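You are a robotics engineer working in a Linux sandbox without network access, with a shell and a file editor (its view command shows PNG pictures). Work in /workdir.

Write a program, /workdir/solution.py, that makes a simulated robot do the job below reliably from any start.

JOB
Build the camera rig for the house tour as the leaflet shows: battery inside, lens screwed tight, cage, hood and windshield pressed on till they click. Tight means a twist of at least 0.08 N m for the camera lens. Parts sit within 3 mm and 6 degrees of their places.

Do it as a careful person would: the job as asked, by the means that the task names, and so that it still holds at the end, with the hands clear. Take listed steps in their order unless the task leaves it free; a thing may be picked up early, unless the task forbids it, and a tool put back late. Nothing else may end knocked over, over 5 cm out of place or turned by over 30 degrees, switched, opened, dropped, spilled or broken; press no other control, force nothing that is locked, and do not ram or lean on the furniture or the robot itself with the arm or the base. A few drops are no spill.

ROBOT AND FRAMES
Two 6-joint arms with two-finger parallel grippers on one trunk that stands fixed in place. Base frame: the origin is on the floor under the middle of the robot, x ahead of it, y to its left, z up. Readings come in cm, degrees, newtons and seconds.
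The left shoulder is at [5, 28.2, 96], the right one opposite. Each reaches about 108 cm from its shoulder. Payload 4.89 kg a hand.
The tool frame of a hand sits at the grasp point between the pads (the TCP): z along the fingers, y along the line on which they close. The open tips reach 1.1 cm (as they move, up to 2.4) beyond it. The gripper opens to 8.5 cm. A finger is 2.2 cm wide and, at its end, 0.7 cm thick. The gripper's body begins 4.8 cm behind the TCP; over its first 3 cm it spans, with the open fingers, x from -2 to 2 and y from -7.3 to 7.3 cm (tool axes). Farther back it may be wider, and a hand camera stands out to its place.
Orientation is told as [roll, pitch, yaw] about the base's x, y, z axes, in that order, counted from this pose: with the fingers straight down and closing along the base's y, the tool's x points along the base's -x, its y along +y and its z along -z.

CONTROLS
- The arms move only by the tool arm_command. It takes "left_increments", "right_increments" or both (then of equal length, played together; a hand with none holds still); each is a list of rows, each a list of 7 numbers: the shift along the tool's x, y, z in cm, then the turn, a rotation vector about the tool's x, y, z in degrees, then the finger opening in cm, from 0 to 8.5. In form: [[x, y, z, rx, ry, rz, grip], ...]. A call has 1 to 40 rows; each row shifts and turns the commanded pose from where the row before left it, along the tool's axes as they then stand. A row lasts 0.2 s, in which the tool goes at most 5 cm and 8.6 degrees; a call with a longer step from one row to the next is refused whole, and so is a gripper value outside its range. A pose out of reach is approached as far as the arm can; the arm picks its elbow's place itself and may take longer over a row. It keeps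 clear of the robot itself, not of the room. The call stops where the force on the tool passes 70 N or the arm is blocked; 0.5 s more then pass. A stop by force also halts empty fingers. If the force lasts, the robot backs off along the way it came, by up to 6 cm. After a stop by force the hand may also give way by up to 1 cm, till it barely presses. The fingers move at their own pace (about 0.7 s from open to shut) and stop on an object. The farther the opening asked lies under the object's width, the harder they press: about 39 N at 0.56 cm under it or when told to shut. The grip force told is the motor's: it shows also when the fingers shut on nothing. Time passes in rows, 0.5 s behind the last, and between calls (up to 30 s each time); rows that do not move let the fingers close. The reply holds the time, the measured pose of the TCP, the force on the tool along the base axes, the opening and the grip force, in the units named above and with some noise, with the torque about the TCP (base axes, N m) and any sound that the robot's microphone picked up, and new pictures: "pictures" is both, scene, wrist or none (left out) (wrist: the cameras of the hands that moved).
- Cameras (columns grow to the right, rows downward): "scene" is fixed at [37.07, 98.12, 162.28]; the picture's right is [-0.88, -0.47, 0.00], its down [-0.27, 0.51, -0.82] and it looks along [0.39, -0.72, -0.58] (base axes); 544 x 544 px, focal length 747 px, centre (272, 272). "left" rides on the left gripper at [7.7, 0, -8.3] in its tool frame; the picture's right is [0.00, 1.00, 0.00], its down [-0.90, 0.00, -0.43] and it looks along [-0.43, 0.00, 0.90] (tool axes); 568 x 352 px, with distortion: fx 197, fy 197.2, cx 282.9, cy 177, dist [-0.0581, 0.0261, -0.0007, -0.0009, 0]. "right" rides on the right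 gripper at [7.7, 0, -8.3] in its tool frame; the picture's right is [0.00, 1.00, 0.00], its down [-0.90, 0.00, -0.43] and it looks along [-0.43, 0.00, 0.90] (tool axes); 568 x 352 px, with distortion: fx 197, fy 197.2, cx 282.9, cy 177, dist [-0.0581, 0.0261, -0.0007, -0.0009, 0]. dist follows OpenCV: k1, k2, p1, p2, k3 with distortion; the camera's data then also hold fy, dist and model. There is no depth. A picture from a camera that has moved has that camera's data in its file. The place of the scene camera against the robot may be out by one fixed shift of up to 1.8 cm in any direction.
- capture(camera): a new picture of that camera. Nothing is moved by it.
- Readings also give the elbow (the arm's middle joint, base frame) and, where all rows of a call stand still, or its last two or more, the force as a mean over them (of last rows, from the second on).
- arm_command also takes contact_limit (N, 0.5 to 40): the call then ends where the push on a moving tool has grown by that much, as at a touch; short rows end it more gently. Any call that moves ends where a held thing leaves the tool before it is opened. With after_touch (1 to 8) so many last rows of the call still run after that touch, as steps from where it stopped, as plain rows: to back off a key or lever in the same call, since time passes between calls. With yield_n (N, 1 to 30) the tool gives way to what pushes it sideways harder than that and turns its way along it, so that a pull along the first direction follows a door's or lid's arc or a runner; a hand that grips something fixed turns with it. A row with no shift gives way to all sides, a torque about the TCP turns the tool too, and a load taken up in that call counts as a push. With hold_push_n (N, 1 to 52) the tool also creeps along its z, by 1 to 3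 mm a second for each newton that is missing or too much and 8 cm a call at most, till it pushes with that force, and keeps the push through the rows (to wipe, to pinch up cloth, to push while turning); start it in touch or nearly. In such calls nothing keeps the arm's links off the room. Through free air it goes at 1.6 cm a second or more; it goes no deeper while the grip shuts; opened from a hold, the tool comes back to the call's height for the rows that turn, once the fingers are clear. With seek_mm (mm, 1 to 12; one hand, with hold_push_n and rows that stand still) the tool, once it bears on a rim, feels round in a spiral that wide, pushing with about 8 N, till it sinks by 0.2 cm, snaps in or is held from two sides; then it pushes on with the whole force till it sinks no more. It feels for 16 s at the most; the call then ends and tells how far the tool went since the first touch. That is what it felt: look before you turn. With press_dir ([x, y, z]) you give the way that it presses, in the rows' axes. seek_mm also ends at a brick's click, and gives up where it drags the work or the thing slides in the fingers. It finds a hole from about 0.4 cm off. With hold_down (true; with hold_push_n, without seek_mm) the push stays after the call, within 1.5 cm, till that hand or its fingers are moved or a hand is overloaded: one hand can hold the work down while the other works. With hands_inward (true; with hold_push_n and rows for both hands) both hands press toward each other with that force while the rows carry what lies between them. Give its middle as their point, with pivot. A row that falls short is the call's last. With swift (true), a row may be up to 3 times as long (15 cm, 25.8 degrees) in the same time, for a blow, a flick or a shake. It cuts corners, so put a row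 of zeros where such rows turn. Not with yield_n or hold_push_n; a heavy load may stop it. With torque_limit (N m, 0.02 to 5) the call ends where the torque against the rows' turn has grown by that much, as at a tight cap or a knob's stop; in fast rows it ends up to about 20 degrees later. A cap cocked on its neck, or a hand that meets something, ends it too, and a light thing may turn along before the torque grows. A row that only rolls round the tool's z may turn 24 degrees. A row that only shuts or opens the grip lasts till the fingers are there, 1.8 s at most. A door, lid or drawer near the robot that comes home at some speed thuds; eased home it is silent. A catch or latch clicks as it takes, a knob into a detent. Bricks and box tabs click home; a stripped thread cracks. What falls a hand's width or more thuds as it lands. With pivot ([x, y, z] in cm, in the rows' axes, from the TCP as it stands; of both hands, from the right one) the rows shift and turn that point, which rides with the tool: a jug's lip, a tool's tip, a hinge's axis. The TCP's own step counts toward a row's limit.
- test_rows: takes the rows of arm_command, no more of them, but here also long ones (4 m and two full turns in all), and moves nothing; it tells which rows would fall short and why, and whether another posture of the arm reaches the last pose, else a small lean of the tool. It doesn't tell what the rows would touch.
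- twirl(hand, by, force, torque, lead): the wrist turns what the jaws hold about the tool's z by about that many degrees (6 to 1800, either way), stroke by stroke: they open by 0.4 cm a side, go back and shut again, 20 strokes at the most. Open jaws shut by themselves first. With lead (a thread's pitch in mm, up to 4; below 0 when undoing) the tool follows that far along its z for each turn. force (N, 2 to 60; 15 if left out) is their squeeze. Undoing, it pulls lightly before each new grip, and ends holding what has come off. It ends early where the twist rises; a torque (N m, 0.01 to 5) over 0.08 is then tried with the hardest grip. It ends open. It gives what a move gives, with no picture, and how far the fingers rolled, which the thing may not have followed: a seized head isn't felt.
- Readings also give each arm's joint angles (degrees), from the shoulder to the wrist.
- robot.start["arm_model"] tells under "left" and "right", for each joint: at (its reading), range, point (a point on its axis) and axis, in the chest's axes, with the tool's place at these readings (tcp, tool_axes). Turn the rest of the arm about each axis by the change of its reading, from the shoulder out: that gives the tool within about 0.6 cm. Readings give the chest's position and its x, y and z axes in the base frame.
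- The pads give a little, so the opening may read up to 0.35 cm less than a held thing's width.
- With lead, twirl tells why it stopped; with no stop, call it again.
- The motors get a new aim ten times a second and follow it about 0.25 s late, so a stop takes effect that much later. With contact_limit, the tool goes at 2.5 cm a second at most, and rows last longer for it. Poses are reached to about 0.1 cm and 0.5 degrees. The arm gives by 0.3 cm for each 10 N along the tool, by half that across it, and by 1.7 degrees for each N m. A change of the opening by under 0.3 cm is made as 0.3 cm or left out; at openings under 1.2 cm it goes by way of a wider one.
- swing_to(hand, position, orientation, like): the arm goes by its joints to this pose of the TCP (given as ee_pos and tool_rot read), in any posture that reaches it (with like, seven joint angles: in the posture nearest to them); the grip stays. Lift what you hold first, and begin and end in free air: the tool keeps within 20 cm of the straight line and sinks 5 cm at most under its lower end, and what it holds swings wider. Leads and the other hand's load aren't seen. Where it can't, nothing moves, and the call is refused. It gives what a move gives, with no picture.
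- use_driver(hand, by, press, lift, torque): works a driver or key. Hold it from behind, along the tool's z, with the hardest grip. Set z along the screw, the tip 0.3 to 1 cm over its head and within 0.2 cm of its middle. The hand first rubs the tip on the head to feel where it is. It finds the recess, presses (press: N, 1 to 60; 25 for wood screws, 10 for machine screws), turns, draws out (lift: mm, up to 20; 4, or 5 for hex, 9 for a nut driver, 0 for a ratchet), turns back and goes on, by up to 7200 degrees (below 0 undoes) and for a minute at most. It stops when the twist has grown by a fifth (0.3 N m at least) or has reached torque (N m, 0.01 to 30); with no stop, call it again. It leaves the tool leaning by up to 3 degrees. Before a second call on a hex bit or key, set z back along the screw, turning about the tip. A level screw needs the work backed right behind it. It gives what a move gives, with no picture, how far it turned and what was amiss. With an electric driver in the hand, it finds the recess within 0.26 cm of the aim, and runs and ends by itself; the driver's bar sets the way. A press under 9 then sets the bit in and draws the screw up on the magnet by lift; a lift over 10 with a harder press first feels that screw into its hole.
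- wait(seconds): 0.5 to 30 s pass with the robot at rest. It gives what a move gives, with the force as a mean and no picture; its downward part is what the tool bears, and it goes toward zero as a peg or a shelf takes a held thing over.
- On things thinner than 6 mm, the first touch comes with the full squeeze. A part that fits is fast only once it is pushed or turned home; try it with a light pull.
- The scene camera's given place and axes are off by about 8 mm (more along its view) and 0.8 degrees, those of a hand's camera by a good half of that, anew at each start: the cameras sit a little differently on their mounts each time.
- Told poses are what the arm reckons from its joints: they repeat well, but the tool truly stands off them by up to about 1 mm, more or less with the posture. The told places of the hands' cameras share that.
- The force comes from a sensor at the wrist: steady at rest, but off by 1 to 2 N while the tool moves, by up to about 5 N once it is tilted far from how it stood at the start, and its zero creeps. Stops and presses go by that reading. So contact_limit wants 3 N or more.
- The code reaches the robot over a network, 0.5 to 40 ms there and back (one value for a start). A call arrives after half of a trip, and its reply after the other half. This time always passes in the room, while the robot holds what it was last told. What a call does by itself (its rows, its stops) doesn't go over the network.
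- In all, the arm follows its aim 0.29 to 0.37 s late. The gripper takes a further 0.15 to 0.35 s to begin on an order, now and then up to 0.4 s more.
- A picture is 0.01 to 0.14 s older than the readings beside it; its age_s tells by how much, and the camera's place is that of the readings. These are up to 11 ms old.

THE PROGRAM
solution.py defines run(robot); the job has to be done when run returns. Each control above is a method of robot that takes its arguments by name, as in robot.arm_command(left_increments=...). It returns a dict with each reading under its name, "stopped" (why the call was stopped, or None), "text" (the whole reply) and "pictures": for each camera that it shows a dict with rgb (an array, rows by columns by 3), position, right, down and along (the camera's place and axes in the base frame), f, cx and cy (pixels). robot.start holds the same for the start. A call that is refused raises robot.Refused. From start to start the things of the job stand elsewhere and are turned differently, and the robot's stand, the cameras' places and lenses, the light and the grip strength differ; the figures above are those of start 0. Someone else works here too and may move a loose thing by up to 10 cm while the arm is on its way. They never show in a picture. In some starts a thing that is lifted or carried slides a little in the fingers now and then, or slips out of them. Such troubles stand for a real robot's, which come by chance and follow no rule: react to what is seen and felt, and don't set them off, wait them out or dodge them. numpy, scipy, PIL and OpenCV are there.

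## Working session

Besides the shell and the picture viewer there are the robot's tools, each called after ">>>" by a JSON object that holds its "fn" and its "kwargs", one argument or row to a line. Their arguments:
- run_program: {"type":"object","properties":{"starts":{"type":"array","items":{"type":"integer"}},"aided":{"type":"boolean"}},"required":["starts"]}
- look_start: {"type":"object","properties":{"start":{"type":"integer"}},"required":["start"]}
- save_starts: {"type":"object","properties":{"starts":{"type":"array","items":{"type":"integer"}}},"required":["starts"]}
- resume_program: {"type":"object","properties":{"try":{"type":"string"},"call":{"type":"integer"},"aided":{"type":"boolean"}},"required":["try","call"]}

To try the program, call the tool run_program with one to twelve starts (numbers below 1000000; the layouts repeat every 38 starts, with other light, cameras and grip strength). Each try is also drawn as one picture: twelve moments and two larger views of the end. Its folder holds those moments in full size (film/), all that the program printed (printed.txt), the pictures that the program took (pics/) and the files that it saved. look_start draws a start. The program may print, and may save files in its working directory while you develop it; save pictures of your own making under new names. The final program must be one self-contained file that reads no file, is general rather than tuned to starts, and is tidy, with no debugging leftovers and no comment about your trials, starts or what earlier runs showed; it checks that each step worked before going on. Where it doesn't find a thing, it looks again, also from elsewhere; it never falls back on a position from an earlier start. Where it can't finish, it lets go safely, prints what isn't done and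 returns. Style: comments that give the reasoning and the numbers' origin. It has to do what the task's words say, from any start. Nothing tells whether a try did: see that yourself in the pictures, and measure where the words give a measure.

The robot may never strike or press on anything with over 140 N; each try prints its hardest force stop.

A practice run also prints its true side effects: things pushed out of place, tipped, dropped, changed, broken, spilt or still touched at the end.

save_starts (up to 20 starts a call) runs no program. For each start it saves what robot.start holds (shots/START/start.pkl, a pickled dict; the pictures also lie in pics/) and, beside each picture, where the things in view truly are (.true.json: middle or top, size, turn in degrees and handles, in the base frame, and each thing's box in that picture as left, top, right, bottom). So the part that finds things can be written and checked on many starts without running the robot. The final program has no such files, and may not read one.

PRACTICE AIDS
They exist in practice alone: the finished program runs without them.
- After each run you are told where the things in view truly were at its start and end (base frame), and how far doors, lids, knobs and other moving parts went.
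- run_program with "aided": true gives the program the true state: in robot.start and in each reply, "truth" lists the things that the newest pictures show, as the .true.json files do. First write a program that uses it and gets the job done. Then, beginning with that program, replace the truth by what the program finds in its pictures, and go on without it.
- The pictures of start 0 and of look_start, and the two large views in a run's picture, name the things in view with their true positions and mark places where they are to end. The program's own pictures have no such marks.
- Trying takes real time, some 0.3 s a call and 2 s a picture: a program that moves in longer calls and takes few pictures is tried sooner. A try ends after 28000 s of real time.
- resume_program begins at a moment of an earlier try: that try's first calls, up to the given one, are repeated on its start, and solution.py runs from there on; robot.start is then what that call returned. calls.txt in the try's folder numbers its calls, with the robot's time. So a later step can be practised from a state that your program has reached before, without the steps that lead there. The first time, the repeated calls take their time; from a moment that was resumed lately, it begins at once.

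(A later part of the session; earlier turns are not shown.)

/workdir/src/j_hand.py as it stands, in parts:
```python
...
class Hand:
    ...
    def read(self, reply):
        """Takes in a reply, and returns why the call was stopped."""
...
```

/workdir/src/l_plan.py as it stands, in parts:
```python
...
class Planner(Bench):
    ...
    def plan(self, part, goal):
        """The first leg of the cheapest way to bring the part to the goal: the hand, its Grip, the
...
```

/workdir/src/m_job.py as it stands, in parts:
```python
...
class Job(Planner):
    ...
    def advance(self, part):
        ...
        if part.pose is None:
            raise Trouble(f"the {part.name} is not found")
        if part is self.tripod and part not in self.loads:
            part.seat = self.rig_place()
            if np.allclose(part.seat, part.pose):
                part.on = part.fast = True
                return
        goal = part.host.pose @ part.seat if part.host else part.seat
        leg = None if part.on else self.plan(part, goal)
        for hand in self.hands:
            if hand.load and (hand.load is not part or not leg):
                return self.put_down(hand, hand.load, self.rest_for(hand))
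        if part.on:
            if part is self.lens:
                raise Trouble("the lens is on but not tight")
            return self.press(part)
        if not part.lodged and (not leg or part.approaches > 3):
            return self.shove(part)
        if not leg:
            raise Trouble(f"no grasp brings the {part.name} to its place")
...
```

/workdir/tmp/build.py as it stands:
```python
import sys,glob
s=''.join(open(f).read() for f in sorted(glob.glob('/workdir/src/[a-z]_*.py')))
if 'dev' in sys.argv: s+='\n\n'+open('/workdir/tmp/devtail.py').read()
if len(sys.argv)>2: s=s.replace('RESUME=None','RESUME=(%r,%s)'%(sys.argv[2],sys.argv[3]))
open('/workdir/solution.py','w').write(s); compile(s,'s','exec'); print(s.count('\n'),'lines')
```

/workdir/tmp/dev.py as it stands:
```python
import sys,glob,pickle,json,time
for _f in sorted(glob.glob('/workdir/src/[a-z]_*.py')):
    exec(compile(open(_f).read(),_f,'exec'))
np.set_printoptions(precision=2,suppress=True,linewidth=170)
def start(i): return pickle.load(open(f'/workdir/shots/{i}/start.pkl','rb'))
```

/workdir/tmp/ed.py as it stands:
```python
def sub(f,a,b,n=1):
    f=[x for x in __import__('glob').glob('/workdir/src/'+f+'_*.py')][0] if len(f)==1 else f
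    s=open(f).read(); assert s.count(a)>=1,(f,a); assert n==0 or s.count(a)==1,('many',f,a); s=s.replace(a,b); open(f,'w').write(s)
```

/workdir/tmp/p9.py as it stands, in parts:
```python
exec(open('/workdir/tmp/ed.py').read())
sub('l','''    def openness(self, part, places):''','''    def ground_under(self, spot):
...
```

```bash
cd /workdir; cat src/k_bench.py
```

```text
# ----------------------------------------------------------------------------------------------
# The bench: what is known about the table, and how it is kept up to date by looking
# ----------------------------------------------------------------------------------------------

# The left hand's survey (the right one's is mirrored): the camera's place, the spot that it
# looks at, and the way of the picture's long side. Every spot in reach is seen from three sides.
SURVEY = [((58, 44, 102), (80, 38, 75), Y), ((58, 12, 102), (80, 20, 75), Y),
          ((70, 20, 104), (79, 0, 75), X), ((80, 6, 102), (83, 24, 75), X),
          ((76, 28, 102), (92, 28, 75), Y), ((88, 32, 104), (83, 30, 75), X),
          ((80, 58, 102), (82, 38, 75), X)]
PARKED = (52, 52, 104)
BACK = 7.0          # how far the open hand comes in and leaves straight along its fingers
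HOVER = 3.0         # how far over the table, or short of a rim, a carried part stops for a look
# Before anything is seen: the table with parts of up to 11 cm, and where the leaflet may stand.
UNSEEN = crate((58, 150), 200, (0, 85)) + crate((96, 150), 200, (0, 33)).at(
    shift(96, 0, TABLE_TOP) @ turn(Y, 29) @ shift(-96, 0, 0))
# The ways in which a part may slide between the pads, the near ones and the far ones: its swings
# about the tool's y, small moves round each, and by how much better they must fit to be believed.
SLIDES = [(swings, np.array([(x, 0, z, 0, a, 0) for x in cm for z in cm for a in degrees]), doubt)
          for swings, cm, degrees, doubt in (
              ([0], np.linspace(-2, 2, 33), range(-27, 28, 3), 0.04),
              (range(-80, 81, 20), np.linspace(-5, 5, 51), range(-8, 9, 4), 0.08))]
# The ways in which the rig may skid on the table.
SKIDS = np.array([(x, y, 0, 0, 0, a) for x in np.linspace(-2.4, 2.4, 33)
                  for y in np.linspace(-2.4, 2.4, 33) for a in range(-9, 10, 3)])


def aims(place, target, rolls=np.arange(0, 360, 15)):
    """Poses of the TCP that put the camera at a place, with the target clear above the fingers."""
    facing = frame(place, np.subtract(target, place), Y)[..., None, :, :]
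    return facing @ turn(Z, rolls) @ turn(X, -12) @ inv(CAMERA_MOUNT)


def label_vote(battery, views):
    """Above 0 if the battery's pale print lies 3.4 to 4.8 cm up its broad faces, as it does when
    the battery is the right way round."""
    x, z = np.meshgrid(np.linspace(-0.7, 0.7, 8), np.linspace(0.8, 5.4, 24))
    printed = np.where((z > 3.3) & (z < 4.9), 1.0, 0) - ((z > 2.5) & (z < 3.3) | (z > 4.9))
    pattern = (printed - printed[::-1])[:, 0]
    pattern -= np.polyval(np.polyfit(z[:, 0], pattern, 1), z[:, 0])     # blind to shading
    vote = 0
    for view, side in itertools.product(views, (1, -1)):
        points = apply(battery.pose, np.dstack([x, 0 * x + side * 0.9, z]))
        eye, pixels = view.pose[:3, 3], view.project(points).astype(np.float32)
        facing = side * unit(eye - battery.middle) @ battery.pose[:3, 1]
        hidden = np.isfinite(view.robot_bulk.cast(eye, unit(points - eye).reshape(-1, 3)))
        if facing > 0.3 and view.eye.inside(pixels).all() and not hidden.any():
            red = cv2.remap(view.image, pixels, None, cv2.INTER_LINEAR)[..., 0]
            vote += facing * np.log(red + 0.05).mean(1) @ pattern
    return vote


def hole_vote(windshield, views):
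    """Above 0 if its open end, and not its dome, shows a spot that is darker than all around it.
    It may lie 4 mm off the model's axis. Less light falls into a level hole than an upright one."""
    telling = 0.38 - 0.2 * abs(windshield.pose[2, 2])       # as a logarithm of the brightness
    circle = turn(Z, range(0, 360, 20))[:, :3, 0]
    offsets = np.array(list(itertools.product((-0.4, -0.2, 0, 0.2, 0.4), repeat=3)))[:, None]
    vote = 0
    for view, (side, z) in itertools.product(views, ((-1, 0), (1, 5.5))):
        points = apply(windshield.pose, np.vstack([0.35 * circle, 1.2 * circle]) + z * Z + offsets)
        eye, pixels = view.pose[:3, 3], view.project(points).astype(np.float32)
        rays = points[len(points) // 2] - eye
        facing = -side * unit(rays[0]) @ windshield.pose[:3, 2]
        hidden = view.robot_bulk.cast(eye, unit(rays)) < np.linalg.norm(rays, axis=1)
        if facing > 0.4 and view.eye.inside(pixels).all() and not hidden.any():
            red = np.log(cv2.remap(view.image, pixels, None, cv2.INTER_LINEAR)[..., 0] + 0.05)
            darker = (np.percentile(red[:, 18:], 25, axis=1) - np.median(red[:, :18], axis=1)).max()
            vote -= side * min(darker - telling, telling) * facing / np.linalg.norm(rays[0])
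    return vote


class Bench:
    def __init__(self, robot):
        self.hands = [Hand(robot, "left"), Hand(robot, "right")]
        squarely = range(-45, 46, 15)
        self.table, self.leaflet = Thing("table", yaws=[0]), Thing("leaflet", yaws=squarely)
        self.boards = [Thing("left board", yaws=squarely), Thing("right board", yaws=squarely)]
        self.parts = make_parts()
        self.tripod, self.battery, self.cage, self.camera, self.lens, self.hood = self.parts[:6]
        self.surveys = 0

    @property
    def scene(self):
        things = [self.table, self.leaflet, *self.boards, *self.parts]
        return [thing for thing in things if thing.pose is not None]

    @property
    def edge(self):
        """The x of the table's front edge."""
        return self.table.middle[0] + self.table.shape.low[0]

    @property
    def rig(self):
        return [self.tripod] + [part for part in self.parts[1:] if part.on]

    @property
    def loads(self):
        return [hand.load for hand in self.hands]

    def other(self, hand):
        return self.hands[hand is self.hands[0]]

    def clutter(self, *without):
        """The bulk of all but the arms. Loose parts are the least certain, and the easiest upset."""
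        total = UNSEEN if self.table.pose is None else NOTHING
        for thing in self.scene:
            if thing not in without:
                known = thing in (self.table, *self.boards, *self.rig)
                total += thing.bulk.grown(0 if known else 0.3).at(thing.pose)
        return total

    def travel(self, hand, goals):
        hand.travel(goals, self.clutter(hand.load) + self.other(hand).bulk())

    def park(self, hand):
        """Out of the other arm's way. A load is kept low and over the table."""
        goal = pose(PARKED * hand.mirror, FINGERS_DOWN)
        if hand.load:
            places = np.array([(x, y, z) for z in (88, 94, 100) for y in (50, 40) for x in (72, 64)])
            goals = pose(places * hand.mirror, np.array([hand.T[:3, :3], FINGERS_DOWN])[:, None])
            goals = goals.reshape(-1, 4, 4)
            goal = goals[hand.room(goals, hand.laden, self.clutter(hand.load)).argmax()]
        if gap(hand.T, goal)[0] > 1:
            self.travel(hand, goal)

    # Looking

    def look(self, hand):
        pads = hand.T @ turn(Z, [0, 180]) @ shift(0, hand.width / 2, fingertip(hand.width))
        bulk = sum(((finger_bulk(h.width) + palm_bulk(h.width)).at(h.T) for h in self.hands), NOTHING)
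        other = self.other(hand)
        return View(hand.picture(), hand.eye, bulk + arm_bulk(other.kin, other.q), pads)

    def look_round(self, hand, stations):
        """A view from each station, or from higher up where there is no room for the hand."""
        views = []
        self.park(self.other(hand))
        hand.jaws(8.5)
        for place, target, wide in stations:
            poses = aims(place + np.outer([0, 4, 8, 12], Z), target).reshape(-1, 4, 4)
            obstacles = self.clutter() + self.other(hand).bulk()
            cost = (np.abs(hand.kin.inverse(poses) - hand.q).max(1) / 300
                    - np.abs(poses[:, :3, 1] @ wide) + np.repeat([0, 0.4, 0.8, 1.2], 24))
            free = np.flatnonzero(hand.room(poses, hand_bulk(8.5), obstacles) > 1)
            if len(free):
                self.travel(hand, poses[free[cost[free].argsort()[:10]]])
                views.append(self.look(hand))
        return views

    def survey(self):
        """Views of the whole table from the empty hands, from other places each time."""
        offset = np.random.default_rng(self.surveys).normal(0, 3 * (self.surveys > 0), (7, 3))
        self.surveys += 1
        views = []
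        for hand in self.hands:
            if not hand.load:
                views += self.look_round(hand, [
                    (place * hand.mirror + aside * [1, 1, 0], target * hand.mirror, wide)
                    for (place, target, wide), aside in zip(SURVEY, offset)])
        return views

    def ground(self, thing):
        """The cells of the FIELD on which the thing may be found."""
        points = np.dstack([FIELD, np.full(FIELD.shape[:2], TABLE_TOP)])
        where = (np.abs(FIELD - self.table.middle[:2]) < self.table.shape.high[:2] - 1).all(-1)
        if thing in self.boards:
            where &= (FIELD[..., 1] > self.table.middle[1]) == (thing is self.boards[0])
        if thing is not self.leaflet:       # neither under the leaflet nor behind it
            x, y, _ = np.moveaxis(apply(inv(self.leaflet.pose), points), -1, 0)
            where &= (x < 0) | (np.abs(y) > 22)
        return where

    def find(self, thing, views):
        """Searches the views. A find has edges where the model has them: a share of 0.7 or more
        is usual, while shadows and print that are taken for a part stay under 0.5."""
        where, finds = self.ground(thing), []
        # A part that has slipped may also have come to lie on the cage or on the camera.
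        for level in [0] * 3 + [12.2] * self.cage.on + [17.8] * self.camera.on:
            if level:
                where = np.linalg.norm(FIELD - self.tripod.pose[:2, 3], axis=-1) < 10
            gain, support = search(thing, views, self.scene, where, level)
            finds.append((support * (gain > 0.5), thing.pose))
            if finds[-1][0] > 0.6:
                break
            where = where & (np.linalg.norm(FIELD - thing.middle[:2], axis=-1) > 7)
        support, thing.pose = max(finds, key=lambda find: find[0])
        thing.doubted = False
        thing.views = [view for view in views if view.eye.inside(view.project(thing.middle))]
        # These two have nearly the same outline either way round.
        vote = {"battery": label_vote, "windshield": hole_vote}.get(thing.name)
        if vote and vote(thing, thing.views) < 0:
            thing.pose = thing.upended
            fit(thing.views, [loose(thing)], self.scene)
        return support

    def first_survey(self):
        """Finds the large things, fits the cameras' true seats to them, then finds the parts."""
        views = self.survey()
        for hand in self.hands:
            get_used_to(hand.eye, [view for view in views if view.eye is hand.eye])
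        find_table(self.table, views)
        for thing in (self.leaflet, *self.boards, self.tripod):
            self.find(thing, views)
        support = fit(views, [standing([thing]) for thing in self.scene], self.scene,
                      (5, 4, 3, 2, 1.5, 1, 1, 0.8, 0.8), calibrate=True)
        if min(support.values()) < 0.5:
            for thing in self.scene:
                thing.pose = None
            raise Trouble("the table, its boards and the tripod are not seen clearly")
        self.find_parts(self.parts[1:], views)

    def find_parts(self, parts, views):
        """Large ones first, since each find helps to explain the pictures for the next."""
        for part in parts:
            part.pose = None
        for part in sorted(parts, key=lambda part: -part.shape.faces[2].mean()):
            if self.find(part, views) < 0.5:
                part.pose = None

    def evidence(self, thing, views):
        """The mean gain of the thing's colours in the views, and how many views' worth is seen."""
        backdrops = [Backdrop(view, [t for t in self.scene if t is not thing]) for view in views]
        _, gain, seen = weigh(thing.shape, thing.pose[None], backdrops, 200)
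        return gain[0], seen[0]

    def doubt(self, part):
        """Calls for a new survey, unless the last one has found the part where it was thought to
        be: glare on a glossy face misleads one view, and would do so again."""
        if not part.doubted:
            part.doubted = True
            raise Trouble(f"the {part.name} seems no longer to be where it was")

    def check_for_moves(self, view):
        """A loose part in plain view must be where it was."""
        for part in self.parts:
            if part.pose is not None and not part.on and part not in self.loads:
                if np.linalg.norm(part.middle - view.pose[:3, 3]) < 35:
                    gain, seen = self.evidence(part, [view])
                    if gain < 0 and seen > 0.7:
                        self.doubt(part)

    def confirm(self, part, view):
        """Refines a lying part's pose with a close view, which has the last word on its place."""
        self.check_for_moves(view)
        part.views.append(view)
        if len(part.views) > 1:
            fit(part.views, [loose(part) if part.ups else standing([part])], self.scene)
        # Only a close view tells which end of a fallen filter has the cut corners.
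        unsure = part.name == "filter" and abs(part.pose[2, 1]) > 0.7 and not part.approaches
        before, fits = part.pose, []
        for part.pose in [before, part.upended] if unsure else [before]:
            sliding = Freedom([part], pose(part.middle), [1, 1, 0.002, 0.02, 0.02, 5])
            support = fit([view], [sliding], self.scene, (5, 4, 3, 2, 1.5, 1, 0.8), 0.001)
            fits.append((support[part], part.pose))
        support, part.pose = max(fits, key=lambda result: result[0])
        if support < 0.4:
            part.pose = before
            self.doubt(part)
        part.approaches += 1

    def take_stock(self):
        """A new survey, after which every thing is either seen where it is or counted as lost."""
        if self.table.pose is None:
            return self.first_survey()
        views = self.survey()

        def stays(thing, freedom):
            return (fit(views, [freedom], self.scene)[thing] > 0.5
                    and self.evidence(thing, views)[0] > 0.3)

        for thing in (self.leaflet, *self.boards):
            if not stays(thing, standing([thing])):
                self.find(thing, views)
        moved = self.tripod not in self.loads and not stays(self.tripod, standing(self.rig))
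        if moved:
            self.find_rig(views)
        if self.tripod.on:
            views += self.inspect()
        if moved and len(self.rig) == 1:        # its place has to be judged anew
            self.tripod.on = False
        lying = [part for part in self.parts[1:] if not part.on and part not in self.loads]
        for part in lying:
            part.views = [view for view in views + part.views[-1:] * part.lodged
                          if part.pose is not None and view.eye.inside(view.project(part.middle))]
        self.find_parts([part for part in lying if part.pose is None
                         or not (part.lodged or stays(part, loose(part)))], views)

    def inspect(self):
        """Looks at the rig from four sides and checks each seat, that of a missing part too."""
        centre = apply(self.tripod.pose, 14 * Z)
        views = [view for hand in self.hands if not hand.load for view in self.look_round(hand, [
            (centre + offset * hand.mirror, centre, Y) for offset in ((-15, 13, 11), (3, 19, 13))])]
        self.follow_rig(views)
        for part in self.parts[1:]:
            if part not in self.loads and (part.on or part.pose is None or part.lodged):
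                self.check_seat(part, views)
        return views

    def find_rig(self, views):
        """The tripod's legs look alike, so what it carries helps to tell how it is turned."""
        carried = {part: inv(self.tripod.pose) @ part.pose for part in self.rig}
        for part in carried:
            part.pose = None
        self.find(self.tripod, views)
        finds = []
        for T in self.tripod.pose @ turn(Z, [0, 120, 240]):
            for part, offset in carried.items():
                part.pose = T @ offset
            support = fit(views, [standing(self.rig)], self.scene)
            finds.append((np.mean(list(support.values())), support[self.tripod], self.tripod.pose))
        _, support, T = max(finds, key=lambda find: find[0])
        for part, offset in carried.items():
            part.pose = T @ offset
        self.tripod.views = views
        if support < 0.5:
            raise Trouble("the tripod is not seen standing")

    def follow_rig(self, views):
        """The light rig skids at a touch. Fits it as a whole, with each finished part on its seat;
        if its edges are not found nearby, it is searched for."""
        for part in self.rig[1:]:
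            if part.fast:
                part.pose = part.home
        before = {part: part.pose for part in self.rig}

        def fitted(move, sigmas):
            for part, T in before.items():
                part.pose = move @ T
            shares = np.array(list(fit(views, [standing(self.rig)], self.scene, sigmas).values()))
            return (shares.sum() / max((shares > 0).sum(), 1),      # a hidden part has no say
                    self.tripod.pose @ inv(before[self.tripod]))

        support, move = fitted(np.eye(4), (6, 5, 4, 3, 2, 1.5))
        if support < 0.6:
            moves = before[self.tripod] @ small_move(SKIDS) @ inv(before[self.tripod])
            for part, T in before.items():
                part.pose = T
            scores = sum(weigh_edges(part, moves @ T, views, self.scene) for part, T in before.items())
            if fitted(moves[scores.argmax()], (3, 2.5, 2, 1.5))[0] < support:
                fitted(move, (1.5,))

    def check_seat(self, part, views):
        """Looks for the part on its seat and along its way there. It is on if it sits within the
        job's 3 mm and 6 degrees, or is yet to be pressed home. A hidden part stays as it was,
        and so does one that has clicked or is screwed on."""
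        if part.host.pose is None or not part.host.on:
            part.on = False
            return
        if part.fast and part.fastens:
            part.on, part.pose = True, part.home
            return
        before, part.pose = part.pose, part.host.pose @ part.seat
        part.pose = part.pose if before is None else part.like(part.pose, before)
        if self.evidence(part, views)[1] < 0.15:
            part.pose = before
            return
        tried = part.pose @ pose(np.outer(np.arange(0, part.rim + 0.5, 0.1), part.way))
        clearest = tried[weigh_edges(part, tried, views, self.scene).argmax()]
        rest, results = [other for other in self.rig if other is not part], []
        # A looser fit always finds a few more edges, which the seated one is given credit for.
        for part.pose, play, credit in ((tried[0], 0.02, 0.08), (clearest, 0.3, 0)):
            support = fit(views, [standing(rest), loose(part, play, 10 * play)], self.scene)[part]
            gain = self.evidence(part, views)[0]
            results.append((support + credit + 0.2 * min(gain, 0.5), support > 0.4 and gain > -0.2,
                            part.pose))
        _, seen, part.pose = max(results, key=lambda result: result[0])
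        allowed = part.rim if part.fastens else 0
        nearest = part.home @ pose(np.clip(part.height, 0, allowed) * part.way)
        distance, angle = gap(*np.array([part.pose, nearest]) @ pose(part.shape.middle))
        part.on = seen and distance < 0.3 and angle < 6 and part is not self.hood
        part.fast = part.on and not part.fastens
        part.pose, part.views = nearest if part.on else part.pose if seen else None, views

    def likely_slides(self, hand, views, before, swings, slides):
        """The poses, 2.5 mm or more apart, to which the held part seems most likely to have slid."""
        part, pivot = hand.load, pose(apply(before, hand.load.shape.middle), hand.T[:3, :3])
        moves, tried, scores = pivot @ small_move(slides) @ inv(pivot), [], []
        for part.pose in pivot @ turn(Y, swings) @ inv(pivot) @ before:
            pinched = part.bulk.at(inv(hand.T) @ moves @ part.pose).clearance(finger_bulk(0), 0) < 0
            tried.append(moves[pinched] @ part.pose)
            scores.append(weigh_edges(part, tried[-1], views, self.scene))
        tried, scores = np.concatenate(tried), np.concatenate(scores)
        tried = tried[np.argsort(-scores)[:np.sum(scores > 0.8 * scores.max())]]
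        corners, kept = part.shape.hull[::len(part.shape.hull) // 8], []
        while len(tried) and len(kept) < 5:
            kept.append(tried[0])
            tried = tried[np.abs(apply(tried - tried[0], corners)).max((1, 2)) > 0.25]
        return kept

    def measure_load(self, hand, views, freedoms=()):
        """Fits the held part together with the other freedoms. The pads keep it in their plane,
        but within that it may have slid by more than a fit from its old pose would find."""
        part, before, shape = hand.load, hand.load.pose, hand.load.shape
        if part.squeeze:
            part.shape = Squashed(shape, hand.grasp[:3, 1], min(hand.width / 3.32, 1))
        play = 0.1 if len(views) > 1 else 0.002     # one view cannot tell depth

        def fitted(start, others=(), sigmas=(2, 1.7, 1.4, 1.2, 1, 0.8)):
            part.pose = start
            between = Freedom([part], pose(part.middle, hand.T[:3, :3]),
                              [0.5, play, 0.5, 10 * play, 10, 10 * play])
            return fit(views, [between, *others], self.scene, sigmas)

        support = fitted(before, freedoms, (3, 2.5, 2, 1.7, 1.4, 1.2, 1, 0.8, 0.8))
        merit, best = support[part], part.pose
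        for swings, slides, doubt in SLIDES:
            for start in self.likely_slides(hand, views, before, swings, slides):
                found = fitted(start)[part]
                if found - doubt > merit:
                    merit, support[part], best = found - doubt, found, part.pose
            if support[part] > 0.72:
                break
        part.pose, part.shape, hand.grasp = best, shape, inv(best) @ hand.T
        return support

    def rig_freedoms(self, host):
        """The rig slides easily, and the host may sit a little loosely on it."""
        play = Freedom([host], pose(host.middle), [0.1, 0.1, 0.1, 0.1, 0.1, 2])
        return [standing(self.rig), play]

    def viewpoints(self, hand, part, target):
        """Poses from which the free hand sees the held part meet its seat, the best first: near,
        unhidden, from a little above, and across the line of sight of the hand that holds it."""
        worker = self.other(hand)
        at_rim = target @ pose(part.rim * part.way)
        spot = apply(at_rim, part.shape.middle - part.way * np.ptp(part.shape.hull @ part.way) / 2)
        path = target @ pose(np.outer([0, part.rim + HOVER], part.way)) @ worker.grasp
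        path = np.concatenate([path, path[:1] @ shift(z=-BACK)])
        sweep = hand_bulk(worker.width + 1.4).at(path) + arm_bulk(worker.kin, worker.kin.inverse(path))
        sweep = sum((Bulk(poses, sweep.halves, sweep.radii) for poses in sweep.poses), NOTHING)
        ways = DIRECTIONS[(DIRECTIONS[:, 2] > 0.15) & (DIRECTIONS[:, 2] < 0.8)]
        places = np.vstack([spot + distance * ways for distance in (14, 19)])
        points = apply(at_rim, part.shape.points[::len(part.shape.points) // 40])
        hiders = [thing for thing in self.rig if thing is not part.host]
        own_line = unit(spot - (at_rim @ worker.grasp @ CAMERA_MOUNT)[:3, 3])
        merit = []
        for place in places:
            depth, _ = first_hit(place, unit(points - place),
                                 hand_bulk(worker.width).at(at_rim @ worker.grasp), hiders)
            shown = np.mean(depth > np.linalg.norm(points - place, axis=1))
            across = np.linalg.norm(np.cross(unit(spot - place), own_line))
            backed = min(0.5 - unit(spot - place)[2], 1)        # by the table rather than the wall
            merit.append(shown * across * backed * np.linalg.norm(spot - place) ** -0.5)
        poses = aims(places, spot, np.arange(0, 360, 30))
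        merit = np.array(merit)[:, None] * (1 - 0.15 * np.abs(poses[..., 2, 1]))
        poses, merit = poses.reshape(-1, 4, 4), merit.ravel()
        merit /= 1 + hand.strain(hand.kin.inverse(poses))
        merit[hand.room(poses, hand_bulk(hand.width), self.clutter() + sweep) < 1.9] = 0
        if merit.max() == 0:
            raise Trouble(f"there is no place from which to watch the {part.name}")
        best = merit.reshape(len(places), -1).argmax(1) + np.arange(len(places)) * 12
        best = best[np.argsort(-merit[best])[:15]]
        return poses[best[merit[best] > 0]]
```

```bash
cd /workdir; cat > tmp/p10.py <<'EOF'
exec(open('/workdir/tmp/ed.py').read())
sub('m','''        leg = None if part.on else self.plan(part, goal)
        for hand in self.hands:
            if hand.load and (hand.load is not part or not leg):
''','''        busy = any(load not in (None, part) for load in self.loads)
        leg = None if part.on or busy else self.plan(part, goal)
        for hand in self.hands:
            if hand.load and (hand.load is not part or not (leg or busy)):
''')
EOF
python tmp/p10.py; cat tmp/dry.py; cat tmp/devtail.py
```

```text
from dev import *
import dev, traceback, os
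class Fake:
    class Refused(Exception): pass
    def __init__(s,i): s.start=start(i); s.hands={}; s.calls=0; s.rows=0
    def reply(s,h,T,w):
        r={'stopped':None,'text':''}; q=h.kin.inverse(T)[0]; assert not np.isnan(q).any()
        r[h.side+'_ee_pos']=T[:3,3]; r[h.side+'_tool_rot']=Rotation.from_matrix(T[:3,:3]@FINGERS_DOWN).as_euler('xyz',degrees=True)
        r[h.side+'_joint angles']=np.insert(q,2,0); r[h.side+'_width']=w; r[h.side+'_gripper_force']=30; return r
    def arm_command(s,**k):
        side='left' if 'left_increments' in k else 'right'; h=s.hands[side]; T=h.aim; s.calls+=1
        for r in k[side+'_increments']:
            r=np.array(r); assert np.linalg.norm(r[:3])<=5 and (np.linalg.norm(r[3:6])<=8.6 or abs(r[5])<=24),r; T=T@small_move(r[:6]); s.rows+=1
        return s.reply(h,T,max(r[6],getattr(h,'stop',0)))
GR={}
def find_grasps(part,*a,f=dev.find_grasps):
    key=(part.name,a)
    if key not in GR: GR[key]=f(part,*a)
    return GR[key]
dev.find_grasps=find_grasps
class Dry(Job):
    def __init__(s,i,P=None):
        s.robot=Fake(i); Job.__init__(s,s.robot); s.robot.hands={h.side:h for h in s.hands}; s.log=[]
        P=P or pickle.load(open(f'/workdir/tmp/res/{i}.pkl','rb'))[1]
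        for t in [s.table,s.leaflet,*s.boards,*s.parts]: t.pose=P[t.name]
    def look(s,h): return None
    def confirm(s,*a): pass
    def check_for_moves(s,*a): pass
    def measure_load(s,*a): pass
    def measure(s,*a): pass
    def follow_rig(s,*a): pass
    def check_seat(s,p,*a): p.pose=p.home
    def push(s,*a): return True
    def plan_shove(s,p):
        r=Job.plan_shove(s,p); s.stroke=r and r[2]
        if r: s.log.append('lean%.0f'%angle_between(r[1][:3,2],-Z))
        return r
    def close_on(s,hand,part,T,g): hand.line(T); hand.stop=g.width; hand.jaws(0); hand.stop=g.width
    def withdraw(s,hand,o): hand.stop=0; Job.withdraw(s,hand,o)
    def insert(s,hand,part,over):
        h=[h for h in np.arange(.25,part.rim,.1) if s.has_room(hand,over(h))]
        hand.line(over(h[0] if h[0]>.3 else 0)); part.on=True; part.fast=not part.squeeze
        o=s.other(hand)
        if part is s.lens:
            R=hand.T@turn(Z,np.arange(0,360,15)); s.log.append('[roll %.1f]'%hand_bulk(4.2).at(R).clearance(s.clutter(part,s.camera)+o.bulk(),5).min())
        s.log.append('%s@%.0f'%(part.name[:3],angle_between(hand.grasp[:3,2],-part.way))+('^%.1f'%h[0] if h[0]>.3 else ''))
    def put_down(s,hand,part,T):
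        s.travel(hand,shift(z=HOVER)@T@hand.grasp); hand.line(T@hand.grasp); s.let_go(hand); part.pose=T
        s.log.append('DOWN(%s %s %.0f,%.0f up%s yaw%.0f)'%(hand.side[0],part.name[:3],*T[:2,3],T[2,:3].round().astype(int),angle_about(Z,X,T[:3,0])))
    def play(j,until=None):
        n=0
        try:
            while j.undone() and n<40 and j.undone()[0] is not until:
                p=j.undone()[0]; n+=1; was=p.middle; wasT=p.pose
                try: j.advance(p)
                except Trouble as e:
                    if 'shoved' not in str(e) or n>12: raise
                    p.pose=pose(j.stroke-1.3*unit(j.stroke))@wasT
                    j.log.append('DRAG%s'%(p.middle-was).round())
        except Trouble as e: j.log.append('TROUBLE %s: %s'%(p.name,e)); return False
        except Exception: j.log.append(traceback.format_exc()[-900:]); return False
        return n<40
if __name__=='__main__':
  for i in map(int,sys.argv[1:]):
    j=Dry(i); t0=time.time(); j.play()
    print(i,'%.0fs'%(time.time()-t0),j.robot.calls,' '.join(j.log),flush=True)
PROFILE=0
RESUME=None
import pickle, time, copy, traceback
np.set_printoptions(precision=2,suppress=True,linewidth=200)
_LOG=open('log.txt','w') if not globals().get('REPLAY') else sys.stdout
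_N=[0]; _T0=time.time()
def log(*a): print(_N[0],*a,file=_LOG,flush=True)
class Rec:
    def __init__(s,robot):
        s.r=robot; s.start=robot.start; s.Refused=robot.Refused; s.f=open('rec.pkl','wb'); pickle.dump(pickle.load(open('/workdir/runs/'+RESUME[0]+'/rec.pkl','rb')) if RESUME else robot.start,s.f)
    def __getattr__(s,name):
        def call(**k):
            r=getattr(s.r,name)(**k); _N[0]+=1
            c=dict(r); c['pictures']={a:{x:y for x,y in b.items() if x!='rgb'} for a,b in (r.get('pictures') or {}).items()}
            pickle.dump((name,k,c),s.f); s.f.flush()
            ex=[l.split('): the force on the tool changed by as')[0][:150] for l in r['text'].split('\n') if l and not l.startswith(('left_','right_','chest','t:')) and 'joints allow' not in l and 'so far:' not in l] if name!='capture' else []
            if ex:
                h=k.get('hand') or ('left' if 'left_increments' in k else 'right')
                log('   >',name,h[0],{a:b for a,b in k.items() if 'incr' not in a},r[h+'_contact_force'],ex)
            return r
        return call
def v6(D): return np.r_[D[:3,3],turn_vector(D)]
def hook(cls,name,before=None,after=None):
    f=getattr(cls,name)
    def g(s,*a,**k):
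        m=before(s,*a) if before else None
        r=f(s,*a,**k)
        if after: after(s,r,m,*a)
        return r
    setattr(cls,name,g)
_fit=fit; LAST={}
def fit(*a,**k):
    r=_fit(*a,**k); LAST.update({t.name:round(float(x),2) for t,x in r.items()}); return r
hook(Bench,'find',after=lambda s,r,m,t,v:log('find',t.name,'%.2f'%r,t.middle,t.pose[2,:3]))
hook(Bench,'first_survey',after=lambda s,r,m:log('eyes',*[v6(h.eye.error) for h in s.hands],'%.0fs'%(time.time()-_T0)))
hook(Planner,'plan',after=lambda s,r,m,p,g:r and log('plan',p.name,r[0].side,'held' if r[0].load else 'w%.1f lean %.0f'%(r[1].width,angle_between(r[2][:3,2],-Z)),'final' if r[4] else ('rest',r[3][:3,3],r[3][2,:3]),'%.0fs'%(time.time()-_T0)))
hook(Bench,'confirm',lambda s,p,v:p.pose,lambda s,r,m,p,v:log(' confirm',v6(inv(m)@p.pose),LAST[p.name]))
hook(Planner,'plan_shove',after=lambda s,r,m,p:r and log('shove',p.name,r[0].side,r[1][:3,3],r[1][:3,2],r[2]))
hook(Job,'close_on',after=lambda s,r,m,h,p,*a:log(' closed',p.name,h.width))
hook(Bench,'measure_load',lambda s,h,*a:(h.load.pose,h.load.host and h.load.host.pose),lambda s,r,m,h,*a:log(' load',v6(inv(m[0])@h.load.pose),'%.2f'%r[h.load],*(['host',v6(inv(m[1])@h.load.host.pose),'%.2f'%r[h.load.host],'rel',v6(inv(h.load.home)@h.load.pose)] if h.load.host in r else [])))
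def _line(s,goal,step=2.0,f=Hand.line,**k):
    r=f(s,goal,step,**k); p=s.load
    if p and p.host and p.host.on and step<0.15 and gap(p.pose,p.home)[0]<6: log('  at',v6(inv(p.home)@p.pose))
    return r
Hand.line=_line
def _seated(s,part,views,f=Bench.check_seat):
    global fit
    g=fit; got=[]
    def spy(*a,**k):
        r=g(*a,**k); got.append(v6(inv(part.home)@part.pose)); got.append('%.2f g%.1f'%(r[part],s.evidence(part,views)[0])); return r
    fit=spy
    try: r=f(s,part,views)
    finally: fit=g
    log(' SEATED' if part.on else ' UNSEATED',part.name,*got); return r
Bench.check_seat=_seated
_ST=open('states.pkl','wb')
def state(s): return {t.name:(t.pose,getattr(t,'on',0),getattr(t,'fast',0)) for t in s.scene}|{h.side:(h.eye.error,h.eye.gain,h.load and h.load.name,h.grasp,h.opening,h.T,h.q,h.width) for h in s.hands}
def dump(s,tag): pickle.dump((_N[0],tag,state(s)),_ST); _ST.flush()
hook(Job,'advance',lambda s,p:dump(s,'advance'))
hook(Bench,'look',after=lambda s,r,m,h:dump(s,h.side))
if RESUME:
    def _loadall(f):
        out=[]; f=open(f,'rb')
        while True:
            try: out.append(pickle.load(f))
            except EOFError: return out
    _D='/workdir/runs/'+RESUME[0]
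    def _init(s,robot,f=Bench.__init__):
        rec=_loadall(_D+'/rec.pkl'); now=robot.start; robot.start=rec[0]; f(s,robot)
        st=[x for x in _loadall(_D+'/states.pkl') if x[0]<=RESUME[1]][-1][2]
        named={t.name:t for t in [s.table,s.leaflet,*s.boards,*s.parts]}
        for k,t in named.items(): t.pose,t.on,t.fast=st.get(k,(None,0,0))
        for h in s.hands:
            h.eye.error,h.eye.gain,l,h.grasp,h.opening=st[h.side][:5]; h.load=None; h.read(now); h.aim=h.T
            if l and not h.empty: h.load=named[l]; h.hold=h.opening; h.read(now)
            elif l: named[l].pose=None
        s.surveys=1; s.tripod.seat=s.tripod.pose
    Bench.__init__=_init
_print=print
def print(*a,**k):
    _print(*a,**k)
    if not k: log('!!',*a)
_run=run
def run(robot):
    import cProfile; pr=cProfile.Profile(time.process_time) if PROFILE else None
    try:
        if pr: pr.runcall(_run,Rec(robot)); pr.dump_stats('prof.out')
        else: _run(Rec(robot))
    except Exception: print(traceback.format_exc()[-1500:])
    print('calls',_N[0],'%.0fs cpu %.0fs'%(time.time()-_T0,time.process_time()))
```

```bash
cd /workdir; cat src/j_hand.py; cat tmp/lg.py
```

```text
# ----------------------------------------------------------------------------------------------
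# One arm with its gripper and camera
# ----------------------------------------------------------------------------------------------

class Trouble(Exception):
    """Something did not go as it should, so the table has to be looked at anew."""


class Hand:
    def __init__(self, robot, side):
        self.robot, self.side = robot, side
        self.kin, self.eye = Kinematics(robot.start, side), Eye(robot.start["pictures"][side])
        self.mirror = np.array([1, 1 if side == "left" else -1, 1])
        # The held part, the TCP's pose in its frame, and the opening that was asked to grip it.
        self.load = self.grasp = self.hold = None
        self.snaps = 0
        self.read(robot.start)
        self.aim, self.opening = self.T, self.width     # what the arm and the jaws were last told

    def read(self, reply):
        """Takes in a reply, and returns why the call was stopped."""
        side = self.side
        axes = Rotation.from_euler("xyz", reply[side + "_tool_rot"], degrees=True).as_matrix()
        self.T = pose(reply[side + "_ee_pos"], axes @ FINGERS_DOWN)
        self.q = np.array(reply[side + "_joint angles"])[JOINTS]
        self.width = min(reply[side + "_width"], 8.5)
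        self.pinch = reply[side + "_gripper_force"]
        self.text = reply["text"]
        self.snaps += any("heard" in line and ("snap" in line or "click" in line)
                          for line in self.text.splitlines())
        if self.load:
            self.load.pose = self.T @ inv(self.grasp)
        return reply["stopped"]

    def take(self, part):
        self.load, self.grasp, self.hold = part, inv(part.pose) @ self.T, self.opening
        part.views, part.approaches, part.on, part.fast = [], 0, False, False

    @property
    def empty(self):
        """Jaws that have met nothing are either shut, or stand as asked without pressing."""
        return self.width < 0.12 or (self.pinch < 1.5 and self.width < self.opening + 0.12)

    def lose(self):
        """Rises from where the part may now lie, and counts its place as unknown."""
        part, self.load = self.load, None
        part.pose = None
        self.line(shift(z=5) @ self.aim, 1.0, contact_limit=8)
        raise Trouble(f"the {part.name} has slipped out of the {self.side} hand")

    # What the arm can do

    def bulk(self):
        return arm_bulk(self.kin, self.q).grown(0.7) + hand_bulk(self.width).at(self.T)

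    @property
    def laden(self):
        """The bulk of the hand and its load, in the tool's frame."""
        return hand_bulk(self.width) + (self.load.bulk.at(inv(self.grasp)) if self.load else NOTHING)

    def strain(self, q):
        """A cost that grows toward a stretched elbow, a folded wrist or a joint's end."""
        slack = np.min([q[:, 2] - 10, 75 - np.abs(q[:, 4] - 90),
                        np.minimum(q - self.kin.low, self.kin.high - q).min(1) - 4], 0)
        with np.errstate(invalid="ignore"):
            return np.where(slack > 0, np.exp(-slack / 8), np.inf)

    def room(self, poses, hand, obstacles, fold=0.4):
        """For each pose of the TCP, which carries the bulk hand: the gap to the obstacles. Minus
        infinity where it is out of reach, or where the hand is nearer than fold to the forearm."""
        q = self.kin.inverse(poses)
        gaps = np.full(len(q), -np.inf)
        able = np.flatnonzero(np.isfinite(self.strain(q)))
        forearm = bar(self.kin.points[2], self.kin.points[3], 4.5)
        for k in np.array_split(able, len(able) // 500 + 1) if len(able) else ():
            whole = arm_bulk(self.kin, q[k]).grown(0.7) + hand.at(poses[k])
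            folded = hand.at(inv(self.kin.links(q[k])[:, 2]) @ poses[k])
            gaps[k] = np.where(folded.clearance(forearm) > fold, whole.clearance(obstacles), -np.inf)
        return gaps

    def legs(self, stops, cm, degrees):
        """Poses through the stops in steps of at most this size. The TCP goes straight, while the
        hand turns as it would if the joints turned evenly. None if a stop is out of reach."""
        q, poses = self.kin.inverse(stops), []
        if np.isnan(q).any():
            return None
        for A, B, qa, qb in zip(stops, stops[1:], q, q[1:]):
            coarse = self.kin.forward(np.linspace(qa, qb, 21))
            turned = 20 * gap(coarse[:-1], coarse[1:])[1].max()
            count = int(max(gap(A, B)[0] / cm, turned / degrees)) + 1
            leg = self.kin.forward(np.linspace(qa, qb, count + 1))
            leg[:, :3, 3] = np.linspace(A[:3, 3], B[:3, 3], count + 1)
            poses += [*leg[1:-1], B, B]     # a row of rest keeps the corner from being cut
        return np.array(poses)

    def route(self, goals, obstacles):
        """Stops on a way to the first of the goals that has one, or None. It keeps 1.5 cm clear, or
        as much as its ends allow. Low ways are tried first, so that a load would not fall far."""
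        laden = self.laden

        def room(poses, sag):       # a load may have slid down unseen by this much
            gaps = self.room(poses, laden, obstacles, -0.5)
            if self.load:
                sunk = self.load.bulk.at(shift(z=-sag) @ poses @ inv(self.grasp))
                gaps = np.minimum(gaps, sunk.clearance(obstacles))
            return gaps

        goals = np.reshape(goals, (-1, 4, 4))
        goals = goals[room(goals, 0) > 0]
        if not len(goals):
            raise Trouble(f"the {self.side} hand has no room where it is to go")
        attempts = [(goal, n) for goal in goals for n in range(20)]
        attempts += zip(itertools.cycle(goals), range(20, 300))
        random = np.random.default_rng(0)
        for goal, attempt in attempts:
            ends = np.array([self.aim, goal])
            vias = pose(np.outer(ends[:, 2, 3].max() + 4 * (attempt - 1) - ends[:, 2, 3], Z)) @ ends
            if attempt > 6:     # backed off along the fingers, rolled and shifted at random
                vias = (pose(random.normal((0, 0, 3), 2 + attempt / 25, (2, 3))) @ ends
                        @ pose(np.outer(random.uniform(-10, 0, 2), Z))
                        @ turn(Z, random.normal(0, attempt / 6, 2)))
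            stops = np.array([self.aim, *vias, goal]) if attempt else ends
            poses = self.legs(stops, 1.0, 3.0)
            if poses is not None:
                sag = 2.5 if attempt < 100 else 0
                spare = np.nan_to_num(room(ends, sag), neginf=0.3) - 0.1
                away = gap(poses[:, None], ends)[0]
                # A start that seems to touch something has to be left quickly.
                need = spare + 0.2 * away + np.minimum(0.5 * away, np.maximum(-spare, 0))
                need = np.minimum(need.min(1), 1.5 if attempt < 150 else 0.8)
                if (room(poses, sag) >= need).all():
                    return stops
        return None

    # Moves

    def rows(self, aims, **options):
        """One call that leads the arm's aim through these poses; returns why it stopped, or None.

        Rows count from the last aim, which the arm misses by up to 0.5 mm and 0.25 degrees about
        each axis. Counting them from the measured pose would add that error a second time."""
        chain = np.concatenate([[self.aim], aims])
        steps = inv(chain[:-1]) @ chain[1:]
        rows = np.c_[steps[:, :3, 3], turn_vector(steps), np.full(len(steps), self.opening)]
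        increments = {self.side + "_increments": rows.tolist()}
        stopped = self.read(self.robot.arm_command(**increments, **options))
        touch = re.search(r"row (\d+).*row's line", stopped or "")
        self.aim = chain[int(touch[1])] if touch else chain[-1]
        if touch or "hold_push_n" in options:
            way = unit((self.aim - chain[int(touch[1]) - 1])[:3, 3]) if touch else self.aim[:3, 2]
            self.aim = pose(way * (way @ (self.T - self.aim)[:3, 3])) @ self.aim
        distance, angle = gap(self.aim, self.T)
        if (stopped and not touch) or distance > 1.5 or angle > 4:
            self.aim = self.T
        if self.load and self.opening == self.hold:
            if self.empty or self.hold == 0 and "left the tool" in (stopped or ""):
                self.lose()
        return stopped

    def follow(self, poses, again=4, **options):
        """Moves through the poses, a row for each; returns why it stopped, or None."""
        for first in range(0, len(poses), 40):
            distance, angle = gap(self.aim, poses[first])
            if distance > 4.9 or angle > 8.4:
                return "the arm has fallen behind"
            stopped = self.rows(poses[first:first + 40], **options)
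            if again and "left the tool" in (stopped or ""):    # said also of foam that gives way
                distance, angle = gap(self.aim, poses[first:first + 40])
                return self.follow(poses[first + (distance + angle / 2).argmin():], again - 1, **options)
            if stopped:
                return stopped
        return None

    def line(self, goal, step=2.0, **options):
        distance, angle = gap(self.aim, goal)
        count = int(max(distance / step, angle / 6)) + 1
        return self.follow(blend(self.aim, squared(goal), np.arange(1, count + 1) / count), **options)

    def settle(self, goal):
        """Goes straight to a near goal, and makes up for an aim that is not where it was thought."""
        for _ in range(3):
            if self.line(goal):
                raise Trouble(f"the {self.side} arm was stopped")
            distance, angle = gap(self.T, goal)
            if distance < 0.15 and angle < 0.9:
                break
            self.aim = self.T

    def edge_away(self, obstacles):
        """Feels its way out of a tight spot or a strained posture, to the roomiest pose nearby."""
        steps = np.random.default_rng(1).normal(0, [2, 2, 2, 8, 8, 15], (300, 6))
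        path = self.aim @ small_move(np.multiply.outer([0.25, 0.5, 0.75, 1], steps))
        gaps = np.array([self.room(poses, self.laden, obstacles, fold)
                         for poses, fold in zip(path, (-2, -1, 0, 1))])
        merit = np.maximum(gaps[:3], -1).sum(0) + gaps[3] - self.strain(self.kin.inverse(path[3]))
        self.line(path[3, merit.argmax()], 0.5, contact_limit=6)

    def travel(self, goals, obstacles):
        stops = self.route(goals, obstacles)
        if stops is None:
            self.edge_away(obstacles)
            stops = self.route(goals, obstacles)
        if stops is None:
            raise Trouble(f"the {self.side} arm finds no free way")
        if self.follow(self.legs(stops, 3.5, 7.0)):
            raise Trouble(f"the {self.side} arm was stopped on its way")
        distance, angle = gap(self.T, stops[-1])
        if distance > 0.15 or angle > 0.9:
            self.settle(stops[-1])

    def jaws(self, opening):
        if opening != self.opening:
            self.opening = opening
            self.follow(self.aim[None])

    def twirl(self, **options):
        self.read(self.robot.twirl(hand=self.side, **options))
        self.aim, self.opening = self.T, self.width

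    def picture(self):
        return self.robot.capture(camera=self.side)["pictures"][self.side]
import sys,glob,re
# lg.py run_glob [from] [to] [regex]
for d in sorted(glob.glob('/workdir/runs/'+sys.argv[1])):
    a=int(sys.argv[2]) if len(sys.argv)>2 else 0; b=int(sys.argv[3]) if len(sys.argv)>3 else 99999; pat=sys.argv[4] if len(sys.argv)>4 else ''
    print('==',d[14:])
    for l in open(d+'/log.txt'):
        m=re.match(r'(\d+) ',l)
        if not m or not a<=int(m[1])<=b or not re.search(pat,l): continue
        l=re.sub(r'\s+',' ',l); l=l.replace('[ ','[').replace(' ]',']').replace('arm_command ','').replace("'contact_limit': ",'cl').replace('-0. ','0 ').replace('0. ','0 ').replace('-0.','-.').replace(' 0.',' .').replace('[0.','[.').replace('stopped in row','row').replace("'",'').replace('"','')
        l=re.sub(r' \((left|right) hand','',l)
        print(l[:200])
```

```bash
cd /workdir; python tmp/build.py dev; cd tmp; cat dev.py | head -30; (timeout 500 python dry.py 0 4 7 > /tmp/d1.txt 2>&1 &  timeout 500 python dry.py 2 13 18 > /tmp/d2.txt 2>&1; wait); cat /tmp/d1.txt /tmp/d2.txt
```

```text
2618 lines
import sys,glob,pickle,json,time
for _f in sorted(glob.glob('/workdir/src/[a-z]_*.py')):
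    exec(compile(open(_f).read(),_f,'exec'))
np.set_printoptions(precision=2,suppress=True,linewidth=170)
def start(i): return pickle.load(open(f'/workdir/shots/{i}/start.pkl','rb'))
0 54s 131 DOWN(l tri 77,0 up[0 0 1] yaw-90) bat@0 cag@0 cam@30 DOWN(r len 71,-50 up[0 0 1] yaw-135) [roll 0.5] len@0 hoo@30 lig@0 fil@0 mic@0 win@0
4 27s 131 DOWN(l tri 77,0 up[0 0 1] yaw-90) bat@60^0.8 cag@0 cam@60 DOWN(r len 71,-47 up[0 0 1] yaw-75) [roll 0.5] len@0 hoo@0 lig@0 fil@0 mic@15 win@30
7 21s 136 DOWN(l tri 76,0 up[0 0 1] yaw-90) bat@0 DOWN(l cag 78,34 up[0 0 1] yaw0) cag@0 cam@75 [roll 0.5] len@0 hoo@0 lig@0 fil@0 mic@0 win@0
2 45s 134 DOWN(r tri 74,-2 up[0 0 1] yaw-90) bat@0 cag@15 cam@45 [roll 0.5] len@0 hoo@0 lig@0 fil@0 DOWN(r mic 79,-38 up[0 1 0] yaw45) mic@75 win@0
13 50s 135 DOWN(l tri 76,11 up[0 0 1] yaw-90) bat@60^0.8 cag@0 cam@60 DOWN(l len 89,30 up[0 0 1] yaw60) [roll 0.5] len@0 hoo@0 lig@0 fil@0 mic@15 win@75
18 51s 135 DOWN(l tri 71,12 up[0 0 1] yaw-90) bat@0 cag@15 cam@60 [roll 0.5] len@0 hoo@0 DOWN(r lig 80,-9 up[-1  0  0] yaw0) lig@60 fil@0 mic@15 win@15
```

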